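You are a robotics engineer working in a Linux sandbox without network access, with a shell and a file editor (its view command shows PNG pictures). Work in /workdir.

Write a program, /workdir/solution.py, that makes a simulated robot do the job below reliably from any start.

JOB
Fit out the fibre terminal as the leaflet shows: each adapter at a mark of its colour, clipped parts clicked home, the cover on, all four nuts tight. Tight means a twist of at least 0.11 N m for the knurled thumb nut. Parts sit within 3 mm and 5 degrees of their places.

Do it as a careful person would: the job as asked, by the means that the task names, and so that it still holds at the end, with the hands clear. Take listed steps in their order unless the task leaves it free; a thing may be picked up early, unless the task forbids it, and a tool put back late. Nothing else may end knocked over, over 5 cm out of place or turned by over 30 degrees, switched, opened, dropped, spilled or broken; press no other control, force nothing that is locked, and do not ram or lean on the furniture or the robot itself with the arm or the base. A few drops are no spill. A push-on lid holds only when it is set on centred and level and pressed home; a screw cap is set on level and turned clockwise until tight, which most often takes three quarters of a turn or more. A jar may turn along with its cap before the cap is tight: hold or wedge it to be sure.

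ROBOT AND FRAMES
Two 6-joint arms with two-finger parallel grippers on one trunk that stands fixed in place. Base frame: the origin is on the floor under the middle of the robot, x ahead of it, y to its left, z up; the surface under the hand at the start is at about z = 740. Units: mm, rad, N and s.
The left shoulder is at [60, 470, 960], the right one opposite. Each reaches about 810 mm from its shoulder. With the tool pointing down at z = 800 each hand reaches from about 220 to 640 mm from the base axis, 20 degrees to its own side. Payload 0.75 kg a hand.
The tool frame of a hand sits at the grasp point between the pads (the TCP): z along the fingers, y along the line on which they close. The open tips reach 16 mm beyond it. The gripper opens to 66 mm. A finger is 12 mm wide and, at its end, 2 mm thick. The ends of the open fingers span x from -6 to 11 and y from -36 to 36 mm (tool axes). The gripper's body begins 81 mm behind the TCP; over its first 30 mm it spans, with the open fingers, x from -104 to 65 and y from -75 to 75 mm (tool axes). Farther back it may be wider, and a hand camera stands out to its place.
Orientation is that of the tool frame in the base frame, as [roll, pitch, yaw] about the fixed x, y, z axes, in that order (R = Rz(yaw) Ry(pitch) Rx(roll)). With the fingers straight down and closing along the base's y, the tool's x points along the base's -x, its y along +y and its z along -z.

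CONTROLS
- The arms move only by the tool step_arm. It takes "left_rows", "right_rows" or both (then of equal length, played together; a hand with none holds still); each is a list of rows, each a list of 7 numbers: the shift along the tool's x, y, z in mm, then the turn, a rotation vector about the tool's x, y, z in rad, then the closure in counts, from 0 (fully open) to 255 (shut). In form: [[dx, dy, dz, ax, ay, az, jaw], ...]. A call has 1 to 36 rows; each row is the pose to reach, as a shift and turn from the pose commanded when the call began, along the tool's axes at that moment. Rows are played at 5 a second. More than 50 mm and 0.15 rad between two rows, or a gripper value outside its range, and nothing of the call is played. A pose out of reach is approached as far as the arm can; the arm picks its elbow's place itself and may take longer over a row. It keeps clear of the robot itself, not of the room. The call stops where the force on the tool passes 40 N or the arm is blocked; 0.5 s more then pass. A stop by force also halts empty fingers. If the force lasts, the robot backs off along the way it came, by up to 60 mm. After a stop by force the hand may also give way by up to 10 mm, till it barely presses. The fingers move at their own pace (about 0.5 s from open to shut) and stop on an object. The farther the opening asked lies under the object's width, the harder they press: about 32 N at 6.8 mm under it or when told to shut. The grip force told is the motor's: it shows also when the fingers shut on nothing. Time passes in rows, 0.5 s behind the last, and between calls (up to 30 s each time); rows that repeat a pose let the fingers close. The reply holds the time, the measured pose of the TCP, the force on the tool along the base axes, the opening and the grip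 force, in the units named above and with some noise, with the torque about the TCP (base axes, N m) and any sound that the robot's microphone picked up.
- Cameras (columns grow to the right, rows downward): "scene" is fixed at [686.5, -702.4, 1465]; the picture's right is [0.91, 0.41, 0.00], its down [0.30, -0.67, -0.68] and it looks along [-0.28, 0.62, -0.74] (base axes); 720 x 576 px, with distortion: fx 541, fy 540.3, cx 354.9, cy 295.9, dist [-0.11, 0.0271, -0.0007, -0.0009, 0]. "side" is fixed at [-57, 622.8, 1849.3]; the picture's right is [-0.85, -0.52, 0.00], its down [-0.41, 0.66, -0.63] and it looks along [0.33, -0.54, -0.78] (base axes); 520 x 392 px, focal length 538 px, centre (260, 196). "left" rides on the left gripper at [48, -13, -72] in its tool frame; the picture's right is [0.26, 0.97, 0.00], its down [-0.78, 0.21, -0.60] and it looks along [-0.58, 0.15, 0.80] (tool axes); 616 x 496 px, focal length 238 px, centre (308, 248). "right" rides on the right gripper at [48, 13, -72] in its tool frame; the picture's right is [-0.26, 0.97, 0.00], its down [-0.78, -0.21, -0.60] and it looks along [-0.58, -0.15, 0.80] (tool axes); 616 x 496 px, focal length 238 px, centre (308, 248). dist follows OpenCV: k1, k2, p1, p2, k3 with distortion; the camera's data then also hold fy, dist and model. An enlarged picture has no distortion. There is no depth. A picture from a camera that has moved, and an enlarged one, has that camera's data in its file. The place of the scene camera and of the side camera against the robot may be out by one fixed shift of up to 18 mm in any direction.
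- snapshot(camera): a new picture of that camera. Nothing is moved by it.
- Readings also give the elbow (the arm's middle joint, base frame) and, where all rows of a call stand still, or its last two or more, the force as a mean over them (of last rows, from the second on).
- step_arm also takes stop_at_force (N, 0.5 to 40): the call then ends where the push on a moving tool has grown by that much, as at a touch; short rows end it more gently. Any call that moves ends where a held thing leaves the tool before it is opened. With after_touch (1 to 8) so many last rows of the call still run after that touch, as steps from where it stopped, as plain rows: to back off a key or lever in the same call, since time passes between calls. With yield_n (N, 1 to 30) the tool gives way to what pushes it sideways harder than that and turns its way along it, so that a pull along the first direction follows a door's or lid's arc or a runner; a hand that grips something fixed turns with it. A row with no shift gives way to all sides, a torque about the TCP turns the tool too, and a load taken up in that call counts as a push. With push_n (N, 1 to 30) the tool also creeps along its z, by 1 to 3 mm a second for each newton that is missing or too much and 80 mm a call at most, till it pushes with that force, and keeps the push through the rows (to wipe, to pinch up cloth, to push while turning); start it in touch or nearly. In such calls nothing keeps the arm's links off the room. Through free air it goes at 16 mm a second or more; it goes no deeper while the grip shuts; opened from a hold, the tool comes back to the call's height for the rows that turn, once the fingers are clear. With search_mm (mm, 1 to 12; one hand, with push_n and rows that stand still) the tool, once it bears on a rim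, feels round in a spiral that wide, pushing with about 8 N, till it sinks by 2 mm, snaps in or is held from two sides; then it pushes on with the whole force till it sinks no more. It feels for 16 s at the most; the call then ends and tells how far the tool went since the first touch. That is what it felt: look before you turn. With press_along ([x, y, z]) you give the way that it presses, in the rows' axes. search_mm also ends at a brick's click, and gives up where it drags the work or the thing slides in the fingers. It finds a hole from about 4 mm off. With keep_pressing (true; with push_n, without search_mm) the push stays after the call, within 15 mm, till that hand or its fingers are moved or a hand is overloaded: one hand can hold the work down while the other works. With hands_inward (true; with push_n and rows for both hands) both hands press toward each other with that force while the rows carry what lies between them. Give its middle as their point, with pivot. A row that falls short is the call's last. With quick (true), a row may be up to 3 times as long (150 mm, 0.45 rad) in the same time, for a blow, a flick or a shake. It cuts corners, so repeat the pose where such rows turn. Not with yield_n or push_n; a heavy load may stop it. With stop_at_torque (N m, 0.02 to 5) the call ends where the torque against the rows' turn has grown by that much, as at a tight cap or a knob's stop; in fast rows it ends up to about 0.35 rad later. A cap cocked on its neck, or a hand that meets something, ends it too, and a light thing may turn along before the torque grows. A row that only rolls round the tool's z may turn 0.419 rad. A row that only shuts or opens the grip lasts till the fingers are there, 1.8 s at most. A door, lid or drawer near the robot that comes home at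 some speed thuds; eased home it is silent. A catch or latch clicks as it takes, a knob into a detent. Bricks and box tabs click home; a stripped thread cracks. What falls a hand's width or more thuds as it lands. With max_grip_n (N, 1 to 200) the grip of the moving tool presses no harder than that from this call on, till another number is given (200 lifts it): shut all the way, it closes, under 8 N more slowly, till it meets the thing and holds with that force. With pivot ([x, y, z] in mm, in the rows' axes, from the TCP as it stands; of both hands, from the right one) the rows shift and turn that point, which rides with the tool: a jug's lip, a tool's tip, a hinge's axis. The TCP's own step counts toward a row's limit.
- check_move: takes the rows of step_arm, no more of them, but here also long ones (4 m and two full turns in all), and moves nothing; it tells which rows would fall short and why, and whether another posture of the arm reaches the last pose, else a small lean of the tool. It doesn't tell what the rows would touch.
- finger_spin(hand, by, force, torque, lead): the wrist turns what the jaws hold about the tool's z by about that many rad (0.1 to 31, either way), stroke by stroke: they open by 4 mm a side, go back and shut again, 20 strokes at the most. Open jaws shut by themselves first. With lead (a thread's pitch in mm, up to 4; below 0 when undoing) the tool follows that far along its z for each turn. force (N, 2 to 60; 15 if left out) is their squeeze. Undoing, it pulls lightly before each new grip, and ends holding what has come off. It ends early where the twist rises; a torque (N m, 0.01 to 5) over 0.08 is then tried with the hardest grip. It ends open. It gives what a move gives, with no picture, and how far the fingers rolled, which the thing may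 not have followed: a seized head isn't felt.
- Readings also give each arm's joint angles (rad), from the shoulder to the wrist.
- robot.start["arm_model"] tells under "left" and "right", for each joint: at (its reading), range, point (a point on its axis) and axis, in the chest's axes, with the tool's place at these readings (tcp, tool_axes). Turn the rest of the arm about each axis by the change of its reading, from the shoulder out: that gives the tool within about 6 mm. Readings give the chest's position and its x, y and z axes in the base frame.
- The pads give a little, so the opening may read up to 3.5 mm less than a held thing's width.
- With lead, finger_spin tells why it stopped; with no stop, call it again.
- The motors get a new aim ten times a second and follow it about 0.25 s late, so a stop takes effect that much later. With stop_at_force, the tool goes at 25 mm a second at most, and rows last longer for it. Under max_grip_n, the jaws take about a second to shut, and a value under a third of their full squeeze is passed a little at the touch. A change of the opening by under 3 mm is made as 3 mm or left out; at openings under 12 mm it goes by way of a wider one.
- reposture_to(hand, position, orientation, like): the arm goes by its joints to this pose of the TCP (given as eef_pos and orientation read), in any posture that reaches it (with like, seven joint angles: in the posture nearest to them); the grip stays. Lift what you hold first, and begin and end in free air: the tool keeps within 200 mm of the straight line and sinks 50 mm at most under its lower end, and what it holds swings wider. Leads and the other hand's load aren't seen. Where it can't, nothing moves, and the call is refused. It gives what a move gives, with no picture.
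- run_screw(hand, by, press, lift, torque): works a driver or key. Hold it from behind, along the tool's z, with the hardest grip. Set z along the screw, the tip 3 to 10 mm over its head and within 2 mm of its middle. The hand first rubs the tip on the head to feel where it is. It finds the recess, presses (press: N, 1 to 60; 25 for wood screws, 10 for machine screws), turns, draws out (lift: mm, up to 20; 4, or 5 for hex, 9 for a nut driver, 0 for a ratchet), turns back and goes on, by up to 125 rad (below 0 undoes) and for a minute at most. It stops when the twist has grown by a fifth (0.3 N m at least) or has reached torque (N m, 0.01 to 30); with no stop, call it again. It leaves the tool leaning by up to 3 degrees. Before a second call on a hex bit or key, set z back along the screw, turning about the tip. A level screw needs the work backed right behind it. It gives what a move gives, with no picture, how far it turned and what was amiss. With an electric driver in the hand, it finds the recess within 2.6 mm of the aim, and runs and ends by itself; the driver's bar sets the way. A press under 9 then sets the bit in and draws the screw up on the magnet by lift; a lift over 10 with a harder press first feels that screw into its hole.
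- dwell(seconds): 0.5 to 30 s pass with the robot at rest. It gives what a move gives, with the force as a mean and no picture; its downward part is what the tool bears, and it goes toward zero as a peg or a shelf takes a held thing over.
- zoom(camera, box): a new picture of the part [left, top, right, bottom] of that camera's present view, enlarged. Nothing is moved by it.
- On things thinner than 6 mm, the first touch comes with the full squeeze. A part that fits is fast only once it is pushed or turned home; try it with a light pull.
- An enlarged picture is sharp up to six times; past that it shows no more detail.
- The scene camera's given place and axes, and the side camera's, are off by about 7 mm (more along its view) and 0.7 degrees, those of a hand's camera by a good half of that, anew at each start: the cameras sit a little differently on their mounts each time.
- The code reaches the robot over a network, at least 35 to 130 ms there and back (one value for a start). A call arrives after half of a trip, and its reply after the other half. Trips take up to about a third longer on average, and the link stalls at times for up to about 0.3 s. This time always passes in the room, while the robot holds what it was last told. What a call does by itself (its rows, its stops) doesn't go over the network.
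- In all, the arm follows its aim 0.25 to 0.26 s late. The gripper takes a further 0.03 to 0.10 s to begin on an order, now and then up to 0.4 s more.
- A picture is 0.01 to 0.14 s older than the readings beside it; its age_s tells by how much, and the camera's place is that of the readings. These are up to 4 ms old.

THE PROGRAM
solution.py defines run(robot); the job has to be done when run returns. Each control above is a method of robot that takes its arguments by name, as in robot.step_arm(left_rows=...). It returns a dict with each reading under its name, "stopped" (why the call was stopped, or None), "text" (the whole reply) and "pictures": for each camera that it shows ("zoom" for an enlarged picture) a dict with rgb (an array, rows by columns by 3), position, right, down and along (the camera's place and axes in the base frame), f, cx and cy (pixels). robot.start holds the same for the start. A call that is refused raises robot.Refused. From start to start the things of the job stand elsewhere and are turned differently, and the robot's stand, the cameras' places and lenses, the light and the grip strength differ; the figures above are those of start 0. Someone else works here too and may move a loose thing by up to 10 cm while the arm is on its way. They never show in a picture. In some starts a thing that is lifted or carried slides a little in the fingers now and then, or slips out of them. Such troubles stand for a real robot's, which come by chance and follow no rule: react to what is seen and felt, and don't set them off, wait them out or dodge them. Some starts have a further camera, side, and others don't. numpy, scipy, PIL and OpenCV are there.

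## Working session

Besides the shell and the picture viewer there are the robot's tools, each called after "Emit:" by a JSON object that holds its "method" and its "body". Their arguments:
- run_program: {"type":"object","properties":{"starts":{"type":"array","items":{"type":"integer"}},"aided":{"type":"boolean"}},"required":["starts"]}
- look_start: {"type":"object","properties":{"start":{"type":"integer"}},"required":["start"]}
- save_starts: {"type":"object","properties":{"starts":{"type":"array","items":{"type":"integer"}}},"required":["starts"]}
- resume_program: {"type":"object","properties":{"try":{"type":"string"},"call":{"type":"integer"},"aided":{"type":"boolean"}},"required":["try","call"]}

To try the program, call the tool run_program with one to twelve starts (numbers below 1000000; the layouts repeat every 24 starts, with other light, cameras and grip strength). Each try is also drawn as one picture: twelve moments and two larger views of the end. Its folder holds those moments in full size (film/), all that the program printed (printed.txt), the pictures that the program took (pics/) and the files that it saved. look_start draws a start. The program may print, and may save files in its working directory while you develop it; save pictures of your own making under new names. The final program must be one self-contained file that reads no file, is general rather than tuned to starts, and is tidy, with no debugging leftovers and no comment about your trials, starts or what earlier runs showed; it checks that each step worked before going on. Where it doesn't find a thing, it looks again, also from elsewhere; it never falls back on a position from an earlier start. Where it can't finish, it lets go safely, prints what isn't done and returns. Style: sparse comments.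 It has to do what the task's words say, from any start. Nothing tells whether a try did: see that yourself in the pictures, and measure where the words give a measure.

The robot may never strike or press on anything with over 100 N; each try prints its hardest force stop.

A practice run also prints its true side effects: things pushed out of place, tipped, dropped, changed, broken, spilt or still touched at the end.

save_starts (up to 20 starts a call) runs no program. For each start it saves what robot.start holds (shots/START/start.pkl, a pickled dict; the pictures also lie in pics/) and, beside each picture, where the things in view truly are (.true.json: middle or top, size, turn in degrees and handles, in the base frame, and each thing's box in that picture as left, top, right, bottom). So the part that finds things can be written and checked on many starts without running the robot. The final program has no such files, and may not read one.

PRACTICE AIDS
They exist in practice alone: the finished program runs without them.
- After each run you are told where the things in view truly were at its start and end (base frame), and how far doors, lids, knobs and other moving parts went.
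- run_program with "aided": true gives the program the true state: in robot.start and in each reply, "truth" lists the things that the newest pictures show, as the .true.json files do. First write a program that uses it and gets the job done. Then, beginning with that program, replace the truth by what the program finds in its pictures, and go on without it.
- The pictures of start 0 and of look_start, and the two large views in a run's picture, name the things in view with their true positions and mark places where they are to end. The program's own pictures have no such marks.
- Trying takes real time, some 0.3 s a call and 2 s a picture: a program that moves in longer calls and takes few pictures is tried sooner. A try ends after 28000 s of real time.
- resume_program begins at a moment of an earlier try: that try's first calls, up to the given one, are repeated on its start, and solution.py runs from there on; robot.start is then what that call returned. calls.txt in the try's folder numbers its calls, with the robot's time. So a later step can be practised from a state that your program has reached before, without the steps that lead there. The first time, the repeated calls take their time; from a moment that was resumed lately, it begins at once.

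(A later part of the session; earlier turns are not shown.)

View /tmp/m.png

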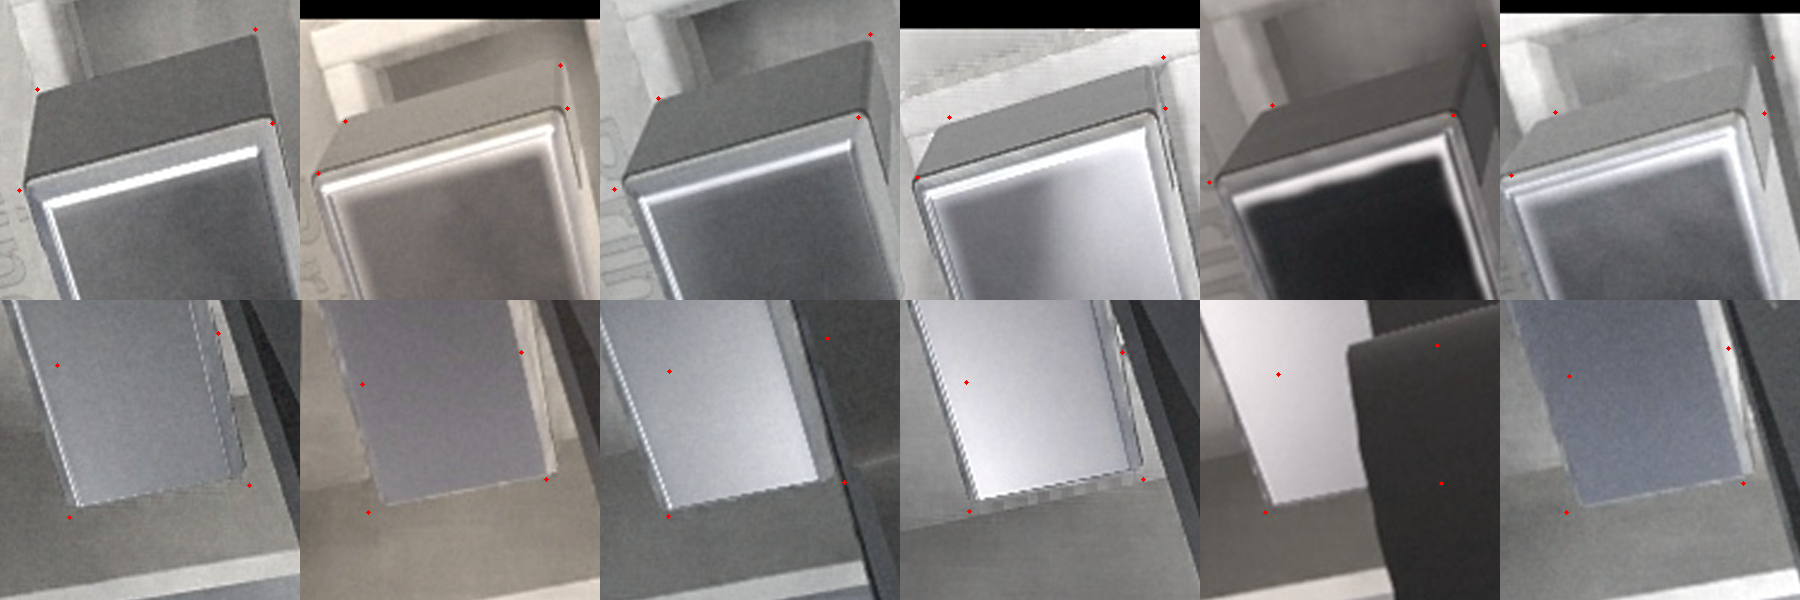

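```bash
cd /workdir; ls; wc -l src/*; ls runs | tail -15; cat solution.py
```

```text
bak
dev
pics
runs
shots
solution.py
src
start0
    81 src/a_geom.py
   113 src/b_shape.py
    64 src/c_models.py
   194 src/d_fit.py
    67 src/e_chain.py
   203 src/f_arm.py
   153 src/g_eye.py
   132 src/h_bench.py
   305 src/i_plan.py
   208 src/j_hands.py
   167 src/k_spot.py
   280 src/l_survey.py
   254 src/m_seat.py
   241 src/n_job.py
  2462 total
042_start40
042_start41
042_start42
042_start49
043_start36
044_start48
044_start50
044_start51
044_start52
044_start54
044_start55
044_start56
044_start57
044_start60
044_start62
import sys; sys.path.insert(0,'/workdir/dev')
from x8 import full as run
```

```bash
cd /workdir; cat src/m_seat.py
```

```text
# ---------------------------------------------------------------- seating parts

STILL_HELD = spread((1, 0.7, 0.3), (0.5, 0.7, 1.0)), (((0.7, 0.5, 0.2), 0.5, 0.001, 0.6),)
SLID = spread((4, 0.7, 4), (0.7, 9, 1.2)), (((2.5, 0.5, 2.5), (0.5, 6, 0.7), 0.001, 1.5), (0.6, (0.3, 2, 0.4), 0.003, 0.6))


class Seater(Surveyor):
    """Brings held parts into their sites."""

    def sight_shell(self, arm):
        """Fits the shell from where the hand is, as that arm sees it."""
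        view, (things, others) = snapshot(arm), self.fitted_out()
        others += [] if self.held is None else [(self.held.kind.shape, inv(self.W) @ view.tool @ self.grasp)]
        edges = lambda T: Edges(view, things, T, others, floor=HERE)
        start, fits = inv(view.camera) @ self.W, []
        for stages in ([(1.5, 0.6, 0.005, 1.2)], [((9, 9, 1), (0.2, 0.2, 4), 0.003, 2.2), (2, 0.8, 0.005, 1.2)]):
            T = hunt(edges, start, SHELL.centre, stages, 500 if len(stages) == 1 else 3000)
            fits.append(refine([edges(T)], T, start, spread((20, 20, 2), (0.5, 0.5, 8)), (2, 1, 0.6)))
            if fits[-1].support > 0.74 * self.veiled():
                break
        fit = max(fits, key=lambda fit: fit.support)
        LOG(view, fit, "shell")
        SAY("  shell %.2f" % fit.support, fit.count, gap(self.W, view.camera @ fit.T) * [1, 1, 1, 57, 57, 57])
        if fit.support < 0.62 * self.veiled():
            raise Lost(self.shell)
        self.shell.T = view.camera @ fit.T

    def sight_held(self, arm):
        """Fits the part in the fingers, first where it was and then as if it had slid between the pads."""
        kind = self.held.kind
        view = close_up(arm, apply(arm.tool @ self.grasp, kind.shape.centre), kind.radius + 6)
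        T, shape = view.tool @ self.grasp, SHADED_COVER if kind is cover else kind.shape
        near, far = (fit_thing(view, shape, T, self.around(T[:3, 3]), info, stages, axes=view.tool[:3, :3])
                     for info, stages in (STILL_HELD, SLID))
        fit = far if far.support > near.support + (0.12 if kind is splitter else 0.07) else near
        LOG(view, fit, "held " + kind.name)
        SAY("  held %.2f %.2f" % (near.support, far.support), gap(T, near.world) * [1, 1, 1, 57, 57, 57], gap(T, far.world) * [1, 1, 1, 57, 57, 57])
        self.grasp = inv(view.tool) @ fit.world
        if fit.support < (0.5 if kind is splitter else 0.6) or (fit.world[2, 2] < np.cos(rad(12)) and view.tool[2, 2] < -0.99):
            raise Trouble("the " + kind.name + " has shifted in the fingers")

    def home_tool(self, arm, site):
        """The tool pose at which the held part sits in its site, with the camera over the shell if that is easy."""
        options = site_tools(site, self.W)
        inward = options[:, :3, 0] @ (self.W[:3, 3] - apply(self.W, site.at[:3, 3]))
        best = options[(strain(arm, options) - inward / 400).argmin()]
        R = (inv(self.W @ site.at) @ best @ self.grasp)[:3, :3]
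        yaw = heading(R[:, 0]) if site.kind.round else round(heading(R[:, 0]) / PI) * PI
        return self.W @ site.at @ turned(Z, yaw) @ inv(self.grasp)

    def shows_seated(self, arm, site):
        self.sight_shell(arm)
        T = self.W @ site.at
        view = close_up(arm, apply(T, site.kind.shape.centre), site.kind.radius + 6)
        if view is None:
            return False
        others = [(shape, at) for shape, at in self.around(T[:3, 3]) if norm(at - T) > 0.1]
        loose = 2 if site.kind is nut and not site.tight else 0
        fit = fit_thing(view, site.kind.shape, shifted(T, Z * loose), others, spread((0.7, 0.7, 1 + loose), 0.7),
                        (((0.5, 0.5, 0.5 + loose), 0.5, 0.003, 0.7),))
        LOG(view, fit, "seat " + site.kind.name)
        SAY("  seat %.2f" % fit.support, gap(T, fit.world) * [1, 1, 1, 57, 57, 57])
        off = gap(T, fit.world)[:3]
        if loose and fit.support > 0.65 and off[2] > 3.5 and site.turn > TURNS:
            site.turn = 0.0  # it has not taken the thread
        return fit.support > 0.65 and norm(off) < 3 + 2.5 * loose

    def confirm(self, site):
        """Looks for the site's part in its place, from where the hand is and then from other sides."""
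        if not self.setbacks and self.shows_seated(self.hand, site):
            return
        point = apply(self.W @ site.at, site.kind.shape.centre)
        for yaw in CHANCE.uniform(0, PI) + np.arange(3) * 2 * PI / 3:
            found = self.outlook(self.arms, point, 150 + site.kind.radius / 2, yaws=yaw + np.array([-0.5, 0, 0.5]))
            if found is not None:
                self.travel(*found, jaw=OPEN)
                if self.shows_seated(found[0], site):
                    return
        site.filled = False
        self.loose.append(Part(site.kind, self.W @ site.at))
        raise Lost(self.loose[-1])

    def push(self, arm, aim, force, aside=np.zeros(3)):
        """The command that bears down with that force from a little under the tool's present height."""
        sunk = shifted(aim, aside + Z * (arm.tool[2, 3] - 2.5 - aim[2, 3]))
        way = np.clip((arm.chain.ik(shifted(aim, 2 * aside - Z * 6)) - arm.chain.ik(aim)) / 0.002, -1, 1)
        return arm.command(arm.chain.ik(sunk), way) + arm.lead(-Z * force)

    def wriggle(self, arm, aim):
        """Eases a part that has caught high up and bears down on it again from other sides; returns whether it sinks."""
        caught = arm.tool[2, 3]
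        aim = shifted(aim, Z * (caught - aim[2, 3]))
        tip = pose(apply(aim, Z * TIP))
        for lean, k, sign in product((0, 1), (0, 1), (1, -1)):
            axis = sign * self.W[:3, k]
            moved = tip @ turned(axis, rad(3)) @ inv(tip) @ aim if lean else shifted(aim, 1.5 * axis)
            arm.glide([arm.chain.ik(shifted(moved, Z * 2.5))] * 2, rest=False)
            for _ in range(2):
                arm.play([self.push(arm, moved, 3)] * 2)
            SAY("   wriggle", lean, k, sign, arm.tool[2, 3] - caught)
            if arm.tool[2, 3] < caught - 1.5:
                return True
        return False

    def press(self, arm, site, home, aim):
        """Pushes down ever harder, rocking where the part sticks, until it snaps or rests."""
        snaps, height = arm.snaps, lambda: arm.tool[2, 3] - home[2, 3]
        most, caught = (24, max(0.68 * site.entry, 5)) if site.kind.clicks else (8, 5)
        for force in np.arange(4, most + 1, 4):
            for _ in range(5):
                before = height()
                arm.play([self.push(arm, aim, force)] * 2)
                SAY("   F", force, gap(home, arm.tool)[:3] * [1, 1, -1], arm.force, arm.heard())
                if arm.snaps > snaps:
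                    return
                if height() > before - 0.8:
                    break
            if force in (4, 12) and height() > (2.0 if force == 4 else 0.5):
                ways = [0 * X] + [3.5 * sign * self.W[:3, k] for k in (0, 1) for sign in (1, -1)]
                arm.play([self.push(arm, aim, force, way) for way in ways[::-1] for _ in range(3)])
                SAY("   rock", gap(home, arm.tool)[:3] * [1, 1, -1], arm.force, arm.heard())
            if arm.snaps > snaps or (height() > caught and not self.wriggle(arm, aim)):
                return

    def enter(self, arm, site):
        """Lowers the held part until it is in its guides; returns the tool's home pose and the aim for it."""
        kind, bias = site.kind, np.zeros(3)
        bite = 1.0 if kind is nut else 1.5 if kind is splitter else 2.5
        self.travel(arm, shifted(self.home_tool(arm, site), Z * (site.entry + 10)))
        for attempt in range(8):
            self.check_hold(arm)
            W = self.W
            self.sight_shell(arm)
            if attempt and ((self.W - W) @ site.at)[2, 3] > 2.5:  # the part has stuck in its guides and lifts the shell
                SAY("  stuck")
                self.shell.T = W
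                arm.glide([arm.chain.ik(shifted(aim, Z * (site.entry + h))) for h in (7, 4, 1, -1, -3)], rest=False)
                return home, aim
            self.sight_held(arm)
            home = self.home_tool(arm, site)
            guided = apply(self.grasp, kind.guided)
            aim = arm.settle_over(shifted(home, Z * (site.entry + 3)), guided, 0.6, 5)
            aim = shifted(aim, bias - Z * (site.entry + 3))
            arm.glide([arm.chain.ik(shifted(aim, Z * (site.entry + h))) for h in (1, -1, -bite - 0.5, -bite - 2)], rest=False)
            SAY("  tap", gap(home, arm.tool)[:3] * [1, 1, -1], "entry", site.entry, arm.force, arm.heard())
            if arm.tool[2, 3] - home[2, 3] > site.entry - bite:
                arm.play([self.push(arm, aim, 2)] * 2)
                SAY("  tap2", gap(home, arm.tool)[:3] * [1, 1, -1])
            miss = (apply(arm.tool, guided) - apply(home, guided)) * [1, 1, 0]
            depth, aside = home[2, 3] + site.entry - arm.tool[2, 3], norm(miss, axis=1).max()
            if depth > bite or aside < (1.1 if kind is nut and depth > 0 else 0.7):
                return home, aim
            bias = np.clip(bias - 0.4 * miss.mean(0), -1.5, 1.5)
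            arm.slide(shifted(home, Z * (site.entry + 10)), 6)
        raise Trouble("the " + kind.name + " does not go in")


# ---------------------------------------------------------------- nuts

THREAD, TURNS, STROKE, TWIST = 4.8, 12 * PI, 2.8, 0.2
NUT_JAW, ROLL = 32.0, np.eye(6)[5]


class Fitter(Seater):
    def round_nut(self, arm, at, roll, pad):
        """The upright tool pose with a nut that far along the pads and the wrist rolled so."""
        R = leaning(0)
        for _ in range(3):
            T = pose(at - R @ (pad, 0, TIP + 7), R)
            R = R @ rot(Z * wrap(roll - arm.chain.ik(T)[5]))
        return T

    def sight_nut(self, arm, at):
        view = close_up(arm, at + Z * 7, 20)
        stages = (((3, 3, 0.5), 0.1, 0.001, 1.4), ((0.8, 0.8, 0.3), 0.1, 0.001, 0.6))
        fit = view and fit_thing(view, NUT, pose(at), [(SHELL, self.W)], spread((6, 6, 0.5), 0.5), stages)
        LOG(view, fit, "nut")
        if not fit or fit.support < 0.65:
            raise Trouble("the nut is not on its stud")
        SAY("  nut %.2f" % fit.support, fit.world[:3, 3] - at, "in tool", apply(inv(view.tool), fit.world[:3, 3]))
        return np.r_[fit.world[:2, 3], at[2]]

    def regrip(self, arm, at, roll, pad):
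        """Rolls the open fingers back and shuts them on the nut that stands about there."""
        arm.play([np.r_[arm.aim[:5], roll - arm.offset[5]]], jaw=NUT_JAW)
        at = self.sight_nut(arm, at)
        tool = self.round_nut(arm, at, roll, pad)
        if (np.abs(gap(tool, arm.tool)[:3]) > (1.2, 2, 2)).any():
            arm.settle_over(tool, [Z * TIP], 1.1, 3)
        arm.stay(3, jaw=0)
        if abs(arm.opening - 17) > 2.5:
            arm.stay(2, jaw=NUT_JAW)
            raise Trouble("the fingers missed the nut")
        return at

    def bearing_down(self, arm, force):
        """What to add to the command so that the hand holds the shell still while it turns a nut."""
        return self.push(arm, arm.tool, force) - arm.command(arm.q)

    def spin(self, arm, site, by):
        """One stroke on a nut that should still run freely; returns whether it was felt to bind."""
        start, rest, aim = arm.q[5], arm.aim, arm.aim + self.bearing_down(arm, 3)
        before = arm.tool  #DEV
        whole = arm.play([aim + ROLL * a for a in np.linspace(0, by, int(by / 0.3) + 2)], stop_at_torque=0.25)
        binds, turn = not whole or arm.twist > np.median(arm.drags) + TWIST, arm.q[5] - start
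        arm.drags += [] if binds else [arm.twist]
        site.turn += turn
        SAY("spin %.2f" % site.turn, (arm.tool - before)[:3, 3], "F", arm.force, "twist", arm.twist, arm.opening)
        arm.play([rest + ROLL * turn])
        arm.stay(2, jaw=NUT_JAW)
        return binds

    def wind(self, arm, site, at):
        """Turns the nut bit by bit until it holds or the pads ride up its knurl; returns the twist that it took."""
        start, rest, tool = arm.q[5], arm.aim, arm.tool
        aim, twists, openings = rest + self.bearing_down(arm, 7), [0.0], [arm.opening]
        for turn in np.arange(0.2, 2.7, 0.2):
            pivoted = arm.chain.ik(pose(at) @ turned(Z, -turn) @ pose(-at) @ tool) - arm.chain.ik(tool)
            free = arm.play([aim + pivoted])
            twists.append(arm.twist - np.median(arm.drags))
            openings.append(arm.opening)
            held = np.convolve(twists, (0.5, 0.5), "valid").max()
            SAY("   wind %.2f" % (site.turn + arm.q[5] - start), twists[-1], arm.opening, apply(arm.tool @ inv(tool), at) - at, arm.force)
            slipping = held > TWIST and (twists[-1] < held - 0.05 or arm.opening > min(openings) + 0.6)
            if not free or slipping or held > 1.5 * TWIST or arm.opening < 14.5:
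                break
        site.turn += arm.q[5] - start
        arm.play([rest + pivoted])
        arm.stay(2, jaw=NUT_JAW)
        return held

    def tighten(self, site):
        """Screws down the nut that sits on its stud, until it holds the twist."""
        arm, at, snug = self.hand, apply(self.W, site.at[:3, 3]), False
        if norm(apply(arm.tool, Z * (TIP + 7)) - at) > 20:
            arm = fitters(self.arms, site, self.W, (1.3, np.inf))[0]
            self.travel(arm, self.round_nut(arm, at + Z * 22, -STROKE, 0), jaw=NUT_JAW)
        seat, winds = at[2], 0
        try:
            while not site.tight and winds < 6:
                at[2], free = seat + max(THREAD * (1 - site.turn / TURNS), 0), TURNS - 0.4 - site.turn
                if free > 0.5 and not snug:
                    at = self.regrip(arm, at, -STROKE, 0.8)
                    snug = self.spin(arm, site, min(free, 2 * STROKE))
                else:
                    at = self.regrip(arm, at, -1.3 + CHANCE.uniform(-1, 1) * (self.setbacks > 0), PAD_X)
                    site.tight, snug, winds = self.wind(arm, site, at) > TWIST - 0.01 * winds, False, winds + 1
                self.shell.T = shifted(self.W, (at - apply(self.W, site.at[:3, 3])) * [1, 1, 0])
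        finally:
            arm.slide(shifted(arm.tool, Z * 30), 10, jaw=NUT_JAW)
        if not site.tight:
            raise Trouble("the nut does not come tight")
```

```bash
cd /workdir; cat src/n_job.py src/l_survey.py
```

```text
# ---------------------------------------------------------------- the job

class Job(Fitter):
    def planner(self, part):
        return Planner(self.arms, lambda T: self.relief(part, [] if T is None else [Part(part.kind, T)]), part.kind)

    def carry(self, part, move):
        if not self.pick(move.arm, part, move.grip):
            return False
        if shell_distance(part.middle[None], self.W[None, :2, 3], heading(self.W[:, :1])).max() <= 0:
            move.arm.slide(shifted(move.arm.tool, Z * 20), 5)
            self.sight_shell(move.arm)  # a wedged part would take it along
        self.set_down(move.arm, move.release)
        part.T, part.perched = levelled(part.kind, move.T), False
        return True

    def shove(self, part):
        """Drags a part that no grip gets round a little way, and has it looked for again."""
        own, without = Relief(self.ground, self.usable, [part]), self.relief(part)
        moves = filter(None, (dragging(arm, part, own, without, self.usable) for arm in self.arms))
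        move = min(moves, key=lambda move: move.cost, default=None)
        if move and self.reach(move.arm, part, move.grip) is not None:
            arm, way = move.arm, (move.release - move.grip.tools)[:3, 3]
            aim = arm.tool
            for _ in range(3):
                arm.play([self.push(arm, aim, 3)] * 2)
            SAY("shove", way, (arm.tool - aim)[:3, 3], arm.force)
            arm.play([self.push(arm, aim, 3, way * s) for s in np.linspace(0, 1, 10)])
            SAY("shoved", (arm.tool - aim)[:3, 3], arm.force)
            arm.slide(shifted(arm.tool, Z * 30), 10)
            part.T, self.shell.lost = move.T, part.perched
        elif part.perched:
            self.mirages.append(part)
        raise Lost(part, "cannot be taken as it lies")

    def shell_grip(self, goal):
        """An arm and grip with which the shell can be taken here and let go at the goal."""
        options = []
        for arm in self.arms:
            grips = carrying_grips(shell_kind, self.W).feasible(arm, self.relief())
            if len(grips):
                ends = goal @ inv(self.W) @ grips.tools
                cost = grips.cost + strain(arm, ends) + 9 * (np.abs(arm.chain.ik(ends) - arm.chain.ik(grips.tools))[:, 5] > 2.5)
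                cost[Relief(self.ground, self.usable, []).clearance(ends, grips.opening) < 3] = np.inf
                options.append((cost.min(), arm, grips[cost.argmin()]))
        cost, arm, grip = min(options, key=lambda option: option[0], default=(np.inf, None, None))
        return (arm, grip) if cost < 6 else None

    def clearing(self, part, goal):
        """The best move that takes a part out of the shell's way."""
        def in_the_way(spots):
            return swept_distance(spots, self.W, goal[None, :2, 3], yaws)[0] < 16 + part.kind.radius

        yaws = np.array([heading(self.W[:, 0]) + wrap(heading(goal[:, 0]) - heading(self.W[:, 0]))])
        around, without = self.relief(), self.relief(part, [Part(shell_kind, goal)])
        moves = [move for arm in self.arms
                 for move in carries(arm, part.kind, part.T, around, without, near_shoulders(self.arms, in_the_way))]
        return min(moves, key=lambda move: move.cost, default=None)

    def place_shell(self):
        """Draws the shell to where every site is within reach, after clearing its way."""
        sites = [site for site in self.sites if not site.done]
        self.rescue()
        places = shell_places(self.arms, self.W, sites, self.loose, self.usable)[:60]
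        for limit, (goal, blockers) in product((1.1, 1.3, 3), places):
            if not all(fitters(self.arms, site, goal, (limit,)) for site in sites):
                continue
            if np.allclose(goal[:2], self.W[:2], atol=0.5):
                return
            found = self.shell_grip(goal)
            if found and all(self.clearing(part, goal) for part in blockers):
                break
        else:
            raise Trouble("there is no place for the shell within reach")
        SAY("shell goal", goal[:2, 3], np.degrees(heading(goal[:, 0])), [part.kind.name for part in blockers])
        for part in blockers:
            moves = (self.clearing(part, goal) for _ in range(3))
            if not any(move and self.carry(part, move) for move in moves):
                raise Trouble("the shell's way cannot be cleared")
        arm, grip = found
        if not self.pick(arm, self.shell, grip):
            raise Trouble("the shell stands a little differently")
        start, turn = self.W, wrap(heading(goal[:, 0]) - heading(self.W[:, 0]))
        count = int(max(norm((goal - start)[:2, 3]) / 9, abs(turn) / 0.06)) + 2
        way = [shifted(start, (goal - start)[:3, 3] * s + Z * 3) @ turned(Z, turn * s) for s in np.linspace(0, 1, count)]
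        arm.glide([arm.chain.ik(W @ inv(self.grasp)) for W in way + way[-1:] + [shifted(way[-1], -Z * 3.5)]])
        self.shell.T = levelled(shell_kind, arm.tool @ self.grasp)
        self.let_go(arm, rise=70)
        self.sight_shell(arm)

    def rescue(self):
        """Lays what has fallen on other things back on the table, unless it has fallen into its place."""
        site = next(site for site in self.sites if not site.done)
        for part in [part for part in self.loose if part.perched]:
            kind, place = part.kind, Part(site.kind, self.W @ site.at)
            off, R = part.middle - place.middle, place.T[:3, :3].T @ part.T[:3, :3]
            if (kind is site.kind and not kind.clicks and not site.filled and norm(off[:2]) < 2.5
                    and off[2] < (site.entry + 1 if kind is nut else 2.5) and R[2, 2] > 0.99
                    and (kind.round or abs(R[0, 0]) > 0.99)):
                site.filled = True
                self.loose.remove(part)
                continue
            options = (self.planner(part).moves(part.T, self.arms, tip) for tip in (False, False, False, True))
            if self.setbacks in (5, 8) or not any(moves and self.carry(part, moves[0]) for moves in options):
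                self.shove(part)

    def fetch(self, site):
        """Takes a part for the site, after setting it upright and within reach if need be; returns the arm."""
        takers = fitters(self.arms, site, self.W)
        for _ in range(20):
            parts = sorted((part for part in self.loose if part.kind is site.kind),
                           key=lambda part: norm(part.middle - self.W[:3, 3]))
            if not parts:
                raise Trouble("no " + site.kind.name + " is to be seen")
            routes = ((part, self.planner(part).route(part.T, takers, depth)) for depth in range(5) for part in parts)
            part, route = next((pair for pair in routes if pair[1] is not None), (parts[0], None))
            if route is None:
                self.shove(part)
            if route:
                SAY("carry", part.kind.name, len(route), np.degrees(route[0].grip.tilt), route[0].T[:2, 3])
                self.carry(part, route[0])
            else:
                arm, grip = self.planner(part).take(part.T, takers) or (None, None)
                if arm and self.pick(arm, part, grip):
                    return arm
        raise Trouble("the " + site.kind.name + " could not be set upright within reach")

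    def insert(self, site):
        """Brings a part into its site and lets go of it there."""
        kind, arm = site.kind, self.fetch(site)
        part, snaps = self.held, arm.snaps
        for attempt in range(3):
            home, aim = self.enter(arm, site)
            if kind is nut:
                site.turn, site.tight = 0.0, False
                arm.play([arm.command(arm.q)])
                self.spin(arm, site, STROKE - arm.q[5])
                self.held, site.filled = None, True
                return self.loose.remove(part)
            if arm.snaps == snaps:
                self.press(arm, site, home, aim)
            self.check_hold(arm)
            if arm.snaps > snaps or (not kind.clicks and arm.tool[2, 3] < home[2, 3] + 3):
                self.let_go(arm)
                self.loose.remove(part)
                site.filled = True
                return
            aside, height = abs(gap(home, arm.tool)[1]), arm.tool[2, 3] - home[2, 3]
            arm.slide(shifted(home, Z * (site.entry + 10)), 4)
            if kind.alike and kind.clicks and aside < 1.7 + 0.5 * attempt and height < (4 if attempt else 0.5):
                part.T = kind.upended(part.T)
                raise Trouble("the " + kind.name + " does not click, so it is upside down")
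        raise Trouble("the " + kind.name + " does not go home")

    def install(self, site):
        hiding = site.kind in (deck, cover) and not self.setbacks  # these would hide what has fallen into the shell
        for kind in self.missing() if not site.filled else ():
            if hiding or (kind is site.kind and not any(part.kind is kind for part in self.loose)):
                self.search(Part(kind, self.W @ site.at))
        self.rescue()
        if not site.filled:
            ahead = [other for other in self.sites if not other.done] if site.kind in (deck, cover) else [site]
            if not all(fitters(self.arms, other, self.W) for other in ahead):
                self.place_shell()
            self.insert(site)
        elif site.kind is nut and not site.tight:
            self.confirm(site)
        if site.kind is nut and not site.tight:
            self.tighten(site)
        if not site.kind.clicks:
            self.confirm(site)
        elif not site.done:
            site.done = True
            self.sight_shell(self.hand)
        site.done = True

    def recover(self):
        """Frees the hand and brings what is known of the bench up to date."""
        arm, part = self.hand, self.held
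        near, bumped = arm.tool[:3, 3], arm.stop and "left the tool" not in arm.stop
        if part is self.shell or (part is not None and self.dropped(arm)):
            part.T, part.lost = arm.tool @ self.grasp, True
            if part is self.shell:
                part.T = levelled(shell_kind, part.T)
            self.let_go(arm)
        elif part is not None:
            self.set_down(arm, shifted(self.taken_at, Z * 0.7))
        if self.shell.lost or bumped or self.setbacks in (4, 8):
            arm.stay(3, jaw=OPEN)
            _, view, fit = self.find_shell(self.arms, [self.W])
            self.shell.T, self.shell.lost = view.camera @ fit.T, False
        if self.setbacks in (3, 6):
            self.recheck(near)
        for part in [part for part in self.loose if part.lost]:
            self.loose.remove(part)
            self.search(part)

    def persist(self, step, *arguments, tries=12):
        """Runs a step, and after each trouble puts things in order and runs it again."""
        self.snags = []
        for self.setbacks in range(tries):
            try:
                if self.setbacks and self.sites:
                    self.recover()
                return step(*arguments)
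            except (Trouble, self.robot.Refused) as error:
                trouble = str(error)
                print("Trying again:", trouble)
                SAY("  at call", self.robot.n)
        raise Trouble(trouble)

    def prepare(self):
        self.sites = leaflet_steps(self.get_bearings())
        self.survey()

    def work(self):
        self.persist(self.prepare, tries=2)
        self.persist(self.place_shell)
        for site in self.sites:
            MARK_STEP(self, site)
            self.persist(self.install, site)

    def finish(self):
        """Puts back whatever is still held and takes both hands away."""
        if self.held is not None:
            self.persist(self.recover, tries=2)
        for arm in self.arms:
            self.persist(self.park, arm, tries=2)


def run(robot):
    job = Job(robot)
    for stage in (job.work, job.finish):
        try:
            stage()
        except Trouble as trouble:
            print("Stopped:", trouble)
    left = [site.kind.name for site in job.sites if not site.done]
    print("Not done: " + (", ".join(left) or "any step") if left or not job.sites else "The terminal is fitted out.")


# ---------------------------------------------------------------- calibrating and surveying

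COARSE, FINE = ((280, 450, 620), 300), ((240, 365, 535, 660), 400)


class Surveyor(Bench):
    """Finds the shell, calibrates both arms on it, and then finds everything else."""

    def outlook(self, arms, point, distance, yaws=np.arange(12) * PI / 6, tilts=(0, 12, 24, 36, 48), towards=None):
        """The arm and tool pose that see a point most easily from that distance, or None."""
        relief, best = self.relief(), (np.inf, None)
        for arm in arms:
            out = heading(point - arm.chain.shoulder)
            ways = out + np.array([0, 0.7, -0.7, PI]) if towards is None else [towards]
            yaw, tilt, way = combos(yaws, rad(tilts), ways)
            tools = np.array([viewpoint(arm, point, distance, leaning(*a)) for a in zip(yaw, tilt, way)])
            cost = strain(arm, tools) + (tilt / 0.45) ** 2 + 0.05 * norm(arm.chain.ik(tools) - arm.q, axis=1)
            cost[relief.clearance(tools, OPEN) < 12] = np.inf
            if cost.min() < best[0]:
                best = cost.min(), (arm, tools[cost.argmin()])
        return best[1]

    def veiled(self):
        """How much of the shell's usual support is left under the cover."""
        covers = [self.held] + self.seated()
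        return 0.68 if any(part and part.kind is cover for part in covers) else 1.0

    def fitted_out(self):
        """The shell and what sits firmly in it, and the things in it that only hide these."""
        inside = [(site.kind.shape, site.at) for site in self.sites if site.done]
        return [(SHELL, HERE)] + [t for t in inside if t[0] is not HOLDER], [t for t in inside if t[0] is HOLDER]

    def find_shell(self, arms, guesses=()):
        """Looks over the bench until the shell shows; returns the arm, its view and the fit."""
        best = (0.62 * self.veiled(), None)
        for dx, dy in ((0, 0), (0, 120), (0, -120), (90, 60), (-90, -60), (-90, 200), (90, -200)):
            found = self.outlook(arms, self.W[:3, 3] + (dx, dy, 0), 340, yaws=(0, 0.5, -0.5))
            if found is not None and best[0] < (0.72 if guesses else 0.76) * self.veiled():
                self.travel(*found, jaw=OPEN)
                view = snapshot(self.hand)
                for W in shell_candidates(view, TABLE) + list(guesses):
                    fit = fit_shell(view, W, *self.fitted_out(), widths=(2.5, 6))
                    SAY("first", fit.support, fit.count)
                    if fit.count > 150 and fit.support > best[0]:
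                        best = fit.support, (self.hand, view, fit)
        if best[1] is None:
            raise Trouble("the shell is nowhere to be seen")
        return best[1]

    def varied_poses(self, arm, count, rng):
        """Tool poses that see the shell from postures as different as possible, the nearest first."""
        tools = np.array([viewpoint(arm, self.W[:3, 3], rng.uniform(215, 330),
                                    leaning(rng.uniform(-PI, PI), rng.uniform(0, 0.6), rng.uniform(-PI, PI)))
                          for _ in range(2500)])
        tools = tools[(strain(arm, tools) < 2.5) & (self.relief().clearance(tools, OPEN) > 15)]
        q = arm.chain.ik(tools) * [2, 2, 1.5, 1, 1, 0.5]
        chosen = [norm(q - arm.q * [2, 2, 1.5, 1, 1, 0.5], axis=1).argmin()]
        while len(chosen) < count:
            chosen.append(norm(q[:, None] - q[chosen], axis=2).min(1).argmax())
        order = chosen[:1]
        while len(order) < len(set(chosen)):
            order.append(min(set(chosen) - set(order), key=lambda k: norm(q[k] - q[order[-1]])))
        return tools[order]

    def calibrate_arm(self, arm, rng):
        """Calibrates the arm on the shell; returns how blue its marks are in each good view."""
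        marks = []
        for tool in self.varied_poses(arm, 8, rng):
            self.travel(arm, tool, jaw=OPEN)
            view = snapshot(arm)
            fit = fit_shell(view, self.W)
            for W in shell_candidates(view, TABLE):
                if fit.support < 0.72 and W[:3, 0] @ self.W[:3, 0] > 0.9:
                    fit = fit_shell(view, W, widths=(2.5, 6))
            if fit.support > 0.72:
                marks.append(blueness_of_marks(view, fit.T))
                arm.sightings.append((view.motors, fit.T, fit.info))
                fingers = fit_fingers(arm, view)
                if fingers.support > 0.9 and sum(seen[0] is None for seen in arm.sightings) < 3:
                    arm.sightings.append((None, fingers.T, fingers.info))
                self.shell.T, _ = calibrate(self.arms, self.W)
            SAY("cal", fit.support)
        return marks

    def get_bearings(self):
        """Calibrates both arms on the shell and reads the colours of its marks."""
        rng = np.random.default_rng(0)
        self.shell.T = flat(420, -70, TABLE)
        self.set_ground(flat(560, 0), 2000, 75)
        for _ in range(3):
            arm, view, fit = self.find_shell(self.arms[:1])
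            for each in self.arms:
                each.sightings = [(view.motors, fit.T, fit.info)] if each is arm else []
            self.shell.T, _ = calibrate(self.arms, view.camera @ fit.T)
            self.set_ground(flat(self.W[0, 3] + 160, 0), 2000, 60)
            marks = [self.calibrate_arm(arm, rng) for arm in self.arms]
            self.shell.T, misses = calibrate(self.arms, self.W)
            SAY("W", self.W[:3, 3], np.degrees(heading(self.W[:, 0])), "misses", misses.round(1).tolist())
            SAY([(np.degrees(arm.offset), gap(arm.told_mount, arm.mount) * [1, 1, 1, 57, 57, 57]) for arm in self.arms])
            if min(map(len, marks)) >= 5 and np.mean(misses < 7) > 0.8:
                return adapters_for(np.array(marks[0] + marks[1]))
        raise Trouble("the arms could not be calibrated on the shell")

    def set_ground(self, leaflet, width, unknown):
        """Charts the platform and the leaflet, with a margin of height for things not yet found."""
        x, y = np.meshgrid(*(np.arange(n) + c for n, c in zip(MAP_SIZE[::-1], MAP_CORNER)), indexing="ij")
        local = apply(inv(leaflet), np.stack([x, y, 0 * x], -1))
        slope = np.clip(1.75 * (local[..., 0] + 8), 0, 280) * (np.abs(local[..., 1]) < width / 2)
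        self.ground[:] = TABLE + np.maximum(slope, unknown)
        self.ground[:PLATFORM_X] = PLATFORM_TOP + unknown / 3

    def find_leaflet(self):
        for dy in (0, 90, -90):
            found = self.outlook(self.arms, self.W[:3, 3] + (220, dy, 0), 400, yaws=(0,))
            if found is not None:
                self.travel(*found, jaw=OPEN)
                leaflet, score = fit_leaflet(snapshot(found[0]), self.W)
                SAY("leaflet", leaflet[:2, 3], np.degrees(heading(leaflet[:, 0])), score)
                if score > 0.4:
                    return leaflet, 470
        return flat(self.W[0, 3] + 190, self.W[1, 3]), 2000

    def overlook(self, point, distance, field=0.34):
        """An enlarged picture of the bench round a point, with its patches, or None where no hand gets there."""
        found = self.outlook(self.arms, point, distance, yaws=(0, 0.3, -0.3))
        found = found or self.outlook(self.arms, point, distance - 70)
        if found is None:
            return None
        self.travel(*found, jaw=OPEN)
        view = close_up(self.hand, point, field * distance)
        view.scale, view.known = view.f / norm(point - view.eye), self.around(point, within=200)
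        view.masks = patches(view)
        return view

    def outside_shell(self, part):
        return shell_distance(apply(part.T, part.kind.hull), self.W[None, :2, 3], heading(self.W[:, :1])).min() > 0.3

    def lying(self, view, kinds, fallen=False):
        """Parts of these kinds that lie on the table in a view and are not known yet, each with its support."""
        known = self.relief().fine

        def open_ground(P):
            sight = P[:, None] + (view.eye - P)[:, None] * np.linspace(0, 0.6, 12)[:, None]
            hidden = (look_up(known, sight) > np.maximum(sight[..., 2], self.ground.min()) + 1).any(1)
            return ~hidden & (P[:, 0] > 195) & (P[:, 0] < 780) & (np.abs(P[:, 1]) < 620)

        found = [(fit.support, Part(kind, levelled(kind, fit.world))) for kind in kinds
                 for fit in spot(view, kind, rests_of(kind, fallen), open_ground)]
        return [(support, part) for support, part in found if support > 0.45 and self.outside_shell(part)
                and not any(overlap(part, other) for other in self.loose)]

    def second_looks(self, found, fallen=False):
        """The best of these finds, the doubtful ones fitted again in pictures of their own."""
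        results = []
        for support, part in sorted(found, key=lambda c: -c[0]):
            kind = part.kind
            if any(other.kind is kind and overlap(part, other) for _, other in results) or len(results) > 3:
                continue
            view = close_up(self.hand, part.middle, kind.radius + 14) if support < 0.9 else None
            if view is not None:
                fit = fit_lying(view, kind, part.T, rests_of(kind, fallen), self.around(part.middle))
                LOG(view, fit, "second %.2f %s" % (support, kind.name))
                SAY("  second look", kind.name, support, fit.support, part.middle)
                support, part = (support + 2 * fit.support) / 3, Part(kind, levelled(kind, fit.world))
            results.append((support, part))
        return results

    def tumbled_fits(self, view, last, under_last, relief):
        """Fits of a part that may lie on other things: at stray patches of its colour, or under where it last was."""
        kind, half = last.kind, last.kind.shape.size.min() / 2
        cramped = lambda P: (look_up(self.usable, P) > 0) & (look_up(relief.room, P) < kind.radius)
        if kind is cover:
            yield fit_leaning_cover(view, cramped)
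            return
        levels = TABLE + half + np.arange(60.0, -1, -1)[:, None]
        lines = [view.ground(uv, levels) for uv in strays(view, kind, cramped)]
        lines += [apply(last.T, kind.shape.centre) * [1, 1, 0] + Z * levels] if under_last else []
        for line in lines:
            middle = line[np.r_[line[:-1, 2] < look_up(relief.fine, line[:-1]) + half - 3, True].argmax()]
            close = close_up(self.hand, middle, 1.3 * kind.radius + 12)
            fit = close and fit_tumbled(close, kind, middle, last.T[:3, :3], self.around(middle))
            LOG(close, fit, "perched " + kind.name)
            yield fit

    def perching(self, view, last, under_last):
        """Those of the tumbled fits that rest on something and have the part's colour, each with its support."""
        kind, relief, found = last.kind, self.relief(), []
        for fit in filter(None, self.tumbled_fits(view, last, under_last, relief)):
            part = Part(kind, fit.world)
            part.perched = not (lies_flat(kind, part.T) and self.outside_shell(part))
            part.T = part.T if part.perched else levelled(kind, part.T)
            hull = apply(part.T, kind.hull)
            over = hull[:, 2] - look_up(relief.fine, hull)
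            colour = filled(view, kind, part.T, view.masks[kind.shape.material[0]][-1])
            SAY("  tumbled", kind.name, fit.support, part.middle, part.T[2, :3], part.perched, colour, over.min(), np.mean(over < -10))
            if (over.min() < 9 and np.mean(over < -10) < 0.35
                    and all(norm(part.middle - other.middle) > kind.shape.size.min() / 2 for other in self.parts()[1:])):
                found.append((fit.support * min(colour / 0.65, 1) - 0.06, part))
                if found[-1][0] > 0.74:
                    break
        return found

    def missing(self):
        kinds = [part.kind for part in self.loose + self.seated()]
        return [kind for kind in LOOSE if kinds.count(kind) < kind.count]

    def adopt(self, candidates, least):
        for support, part in sorted(candidates, key=lambda c: -c[0]):
            doubts = sum(other.kind is part.kind and overlap(part, other) for other in self.mirages)
            rivals = [other for other in self.loose if other.kind is part.kind or not part.perched]
            if support > least + 0.07 * doubts and part.kind in self.missing() and not any(overlap(part, o) for o in rivals):
                self.loose.append(part)
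                SAY("found", part.kind.name, support, part.middle, part.T[2, :3])

    def tiles(self, xs, reach):
        """Points to look at that cover the bench, in a winding order."""
        return [np.array([x, self.centre_y + y, TABLE]) for k, y in enumerate(range(-reach, reach + 1, 200))
                for x in xs[::(-1) ** k]]

    def search(self, last):
        """Looks for a missing part round where it last was, then in the shell and all over the bench."""
        kind, near, candidates = last.kind, np.r_[last.middle[:2], TABLE], []
        ring = [near + 90 * rot(Z * a)[0] for a in (np.arange(4) + CHANCE.random()) * PI / 2]
        tiles = sorted(self.tiles(*COARSE) + self.tiles(*FINE), key=lambda point: norm(point - near))
        for k, point in enumerate([near] + ring + [self.W[:3, 3]] + tiles):
            view = self.overlook(point, 300 if k < 6 else 370, 0.31 + kind.radius / 500) if kind in self.missing() else None
            if view is not None:
                candidates += self.second_looks(self.lying(view, [kind], True), True)
                self.adopt(candidates, 0.72)
                if kind in self.missing() and k < 6:
                    candidates += self.perching(view, last, k == 0)
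                    self.adopt(candidates, 0.72)
        self.adopt(candidates, 0.62)

    def recheck(self, point):
        """Marks the parts round a point that no longer lie where they did."""
        found = self.outlook(self.arms, np.r_[point[:2], TABLE], 300)
        if found is not None:
            self.travel(*found, jaw=OPEN)
            for part in self.loose:
                if norm((part.middle - point)[:2]) < 130 and self.sight_part(found[0], part) is None:
                    part.lost = True

    def survey(self):
        self.centre_y, leaflet = self.W[1, 3], self.find_leaflet()
        self.set_ground(*leaflet, 45)
        views = (self.overlook(point, 400) for point in self.tiles(*COARSE))
        candidates = [found for view in views if view for found in self.lying(view, LOOSE)]
        self.adopt(candidates, 0.8)
        doubtful = [np.r_[part.middle[:2], TABLE] for _, part in sorted(candidates, key=lambda c: -c[0])
                    if part.kind in self.missing() and not any(overlap(part, other) for other in self.loose)]
        for point in doubtful[:4] + self.tiles(*FINE):
            view = self.overlook(point, 350) if self.missing() else None
            if view is not None:
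                candidates += self.second_looks(self.lying(view, self.missing()))
                self.adopt(candidates, 0.8)
        self.adopt(candidates, 0.62)
        self.set_ground(*leaflet, 0)
        on_table = np.vstack([apply(part.T, cover.hull) if part.kind is cover else part.middle for part in self.parts()])
        cv2.fillConvexPoly(self.usable, cv2.convexHull(cells(on_table).copy()), 1)
        self.usable = cv2.dilate(self.usable, disc(12))


def blueness_of_marks(view, T):
    """How much bluer than green each slot's mark looks; not a number where it is hidden."""
    marks, eye = np.array([(x, MARK_Y, 4.05) for x in SLOTS]), inv(T)[:3, 3]
    uv = view.project(apply(T, marks))
    colours = view.sample(uv[None])[0]
    return np.where(view.shows(uv) & (SHELL.cast(eye, marks - eye)[2] == MARK), colours[:, 2] - colours[:, 1], np.nan)


def adapters_for(blueness):
    """The kind of adapter that each slot's mark asks for."""
    if np.isnan(blueness).all(0).any():
        raise Trouble("a slot's mark was never in view")
    rank = np.argsort(np.argsort(-np.nanmedian(blueness, 0)))
    SAY("marks", np.nanmedian(blueness, 0), np.isfinite(blueness).sum(0))
    return [blue_adapter if r < blue_adapter.count else green_adapter for r in rank]
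```

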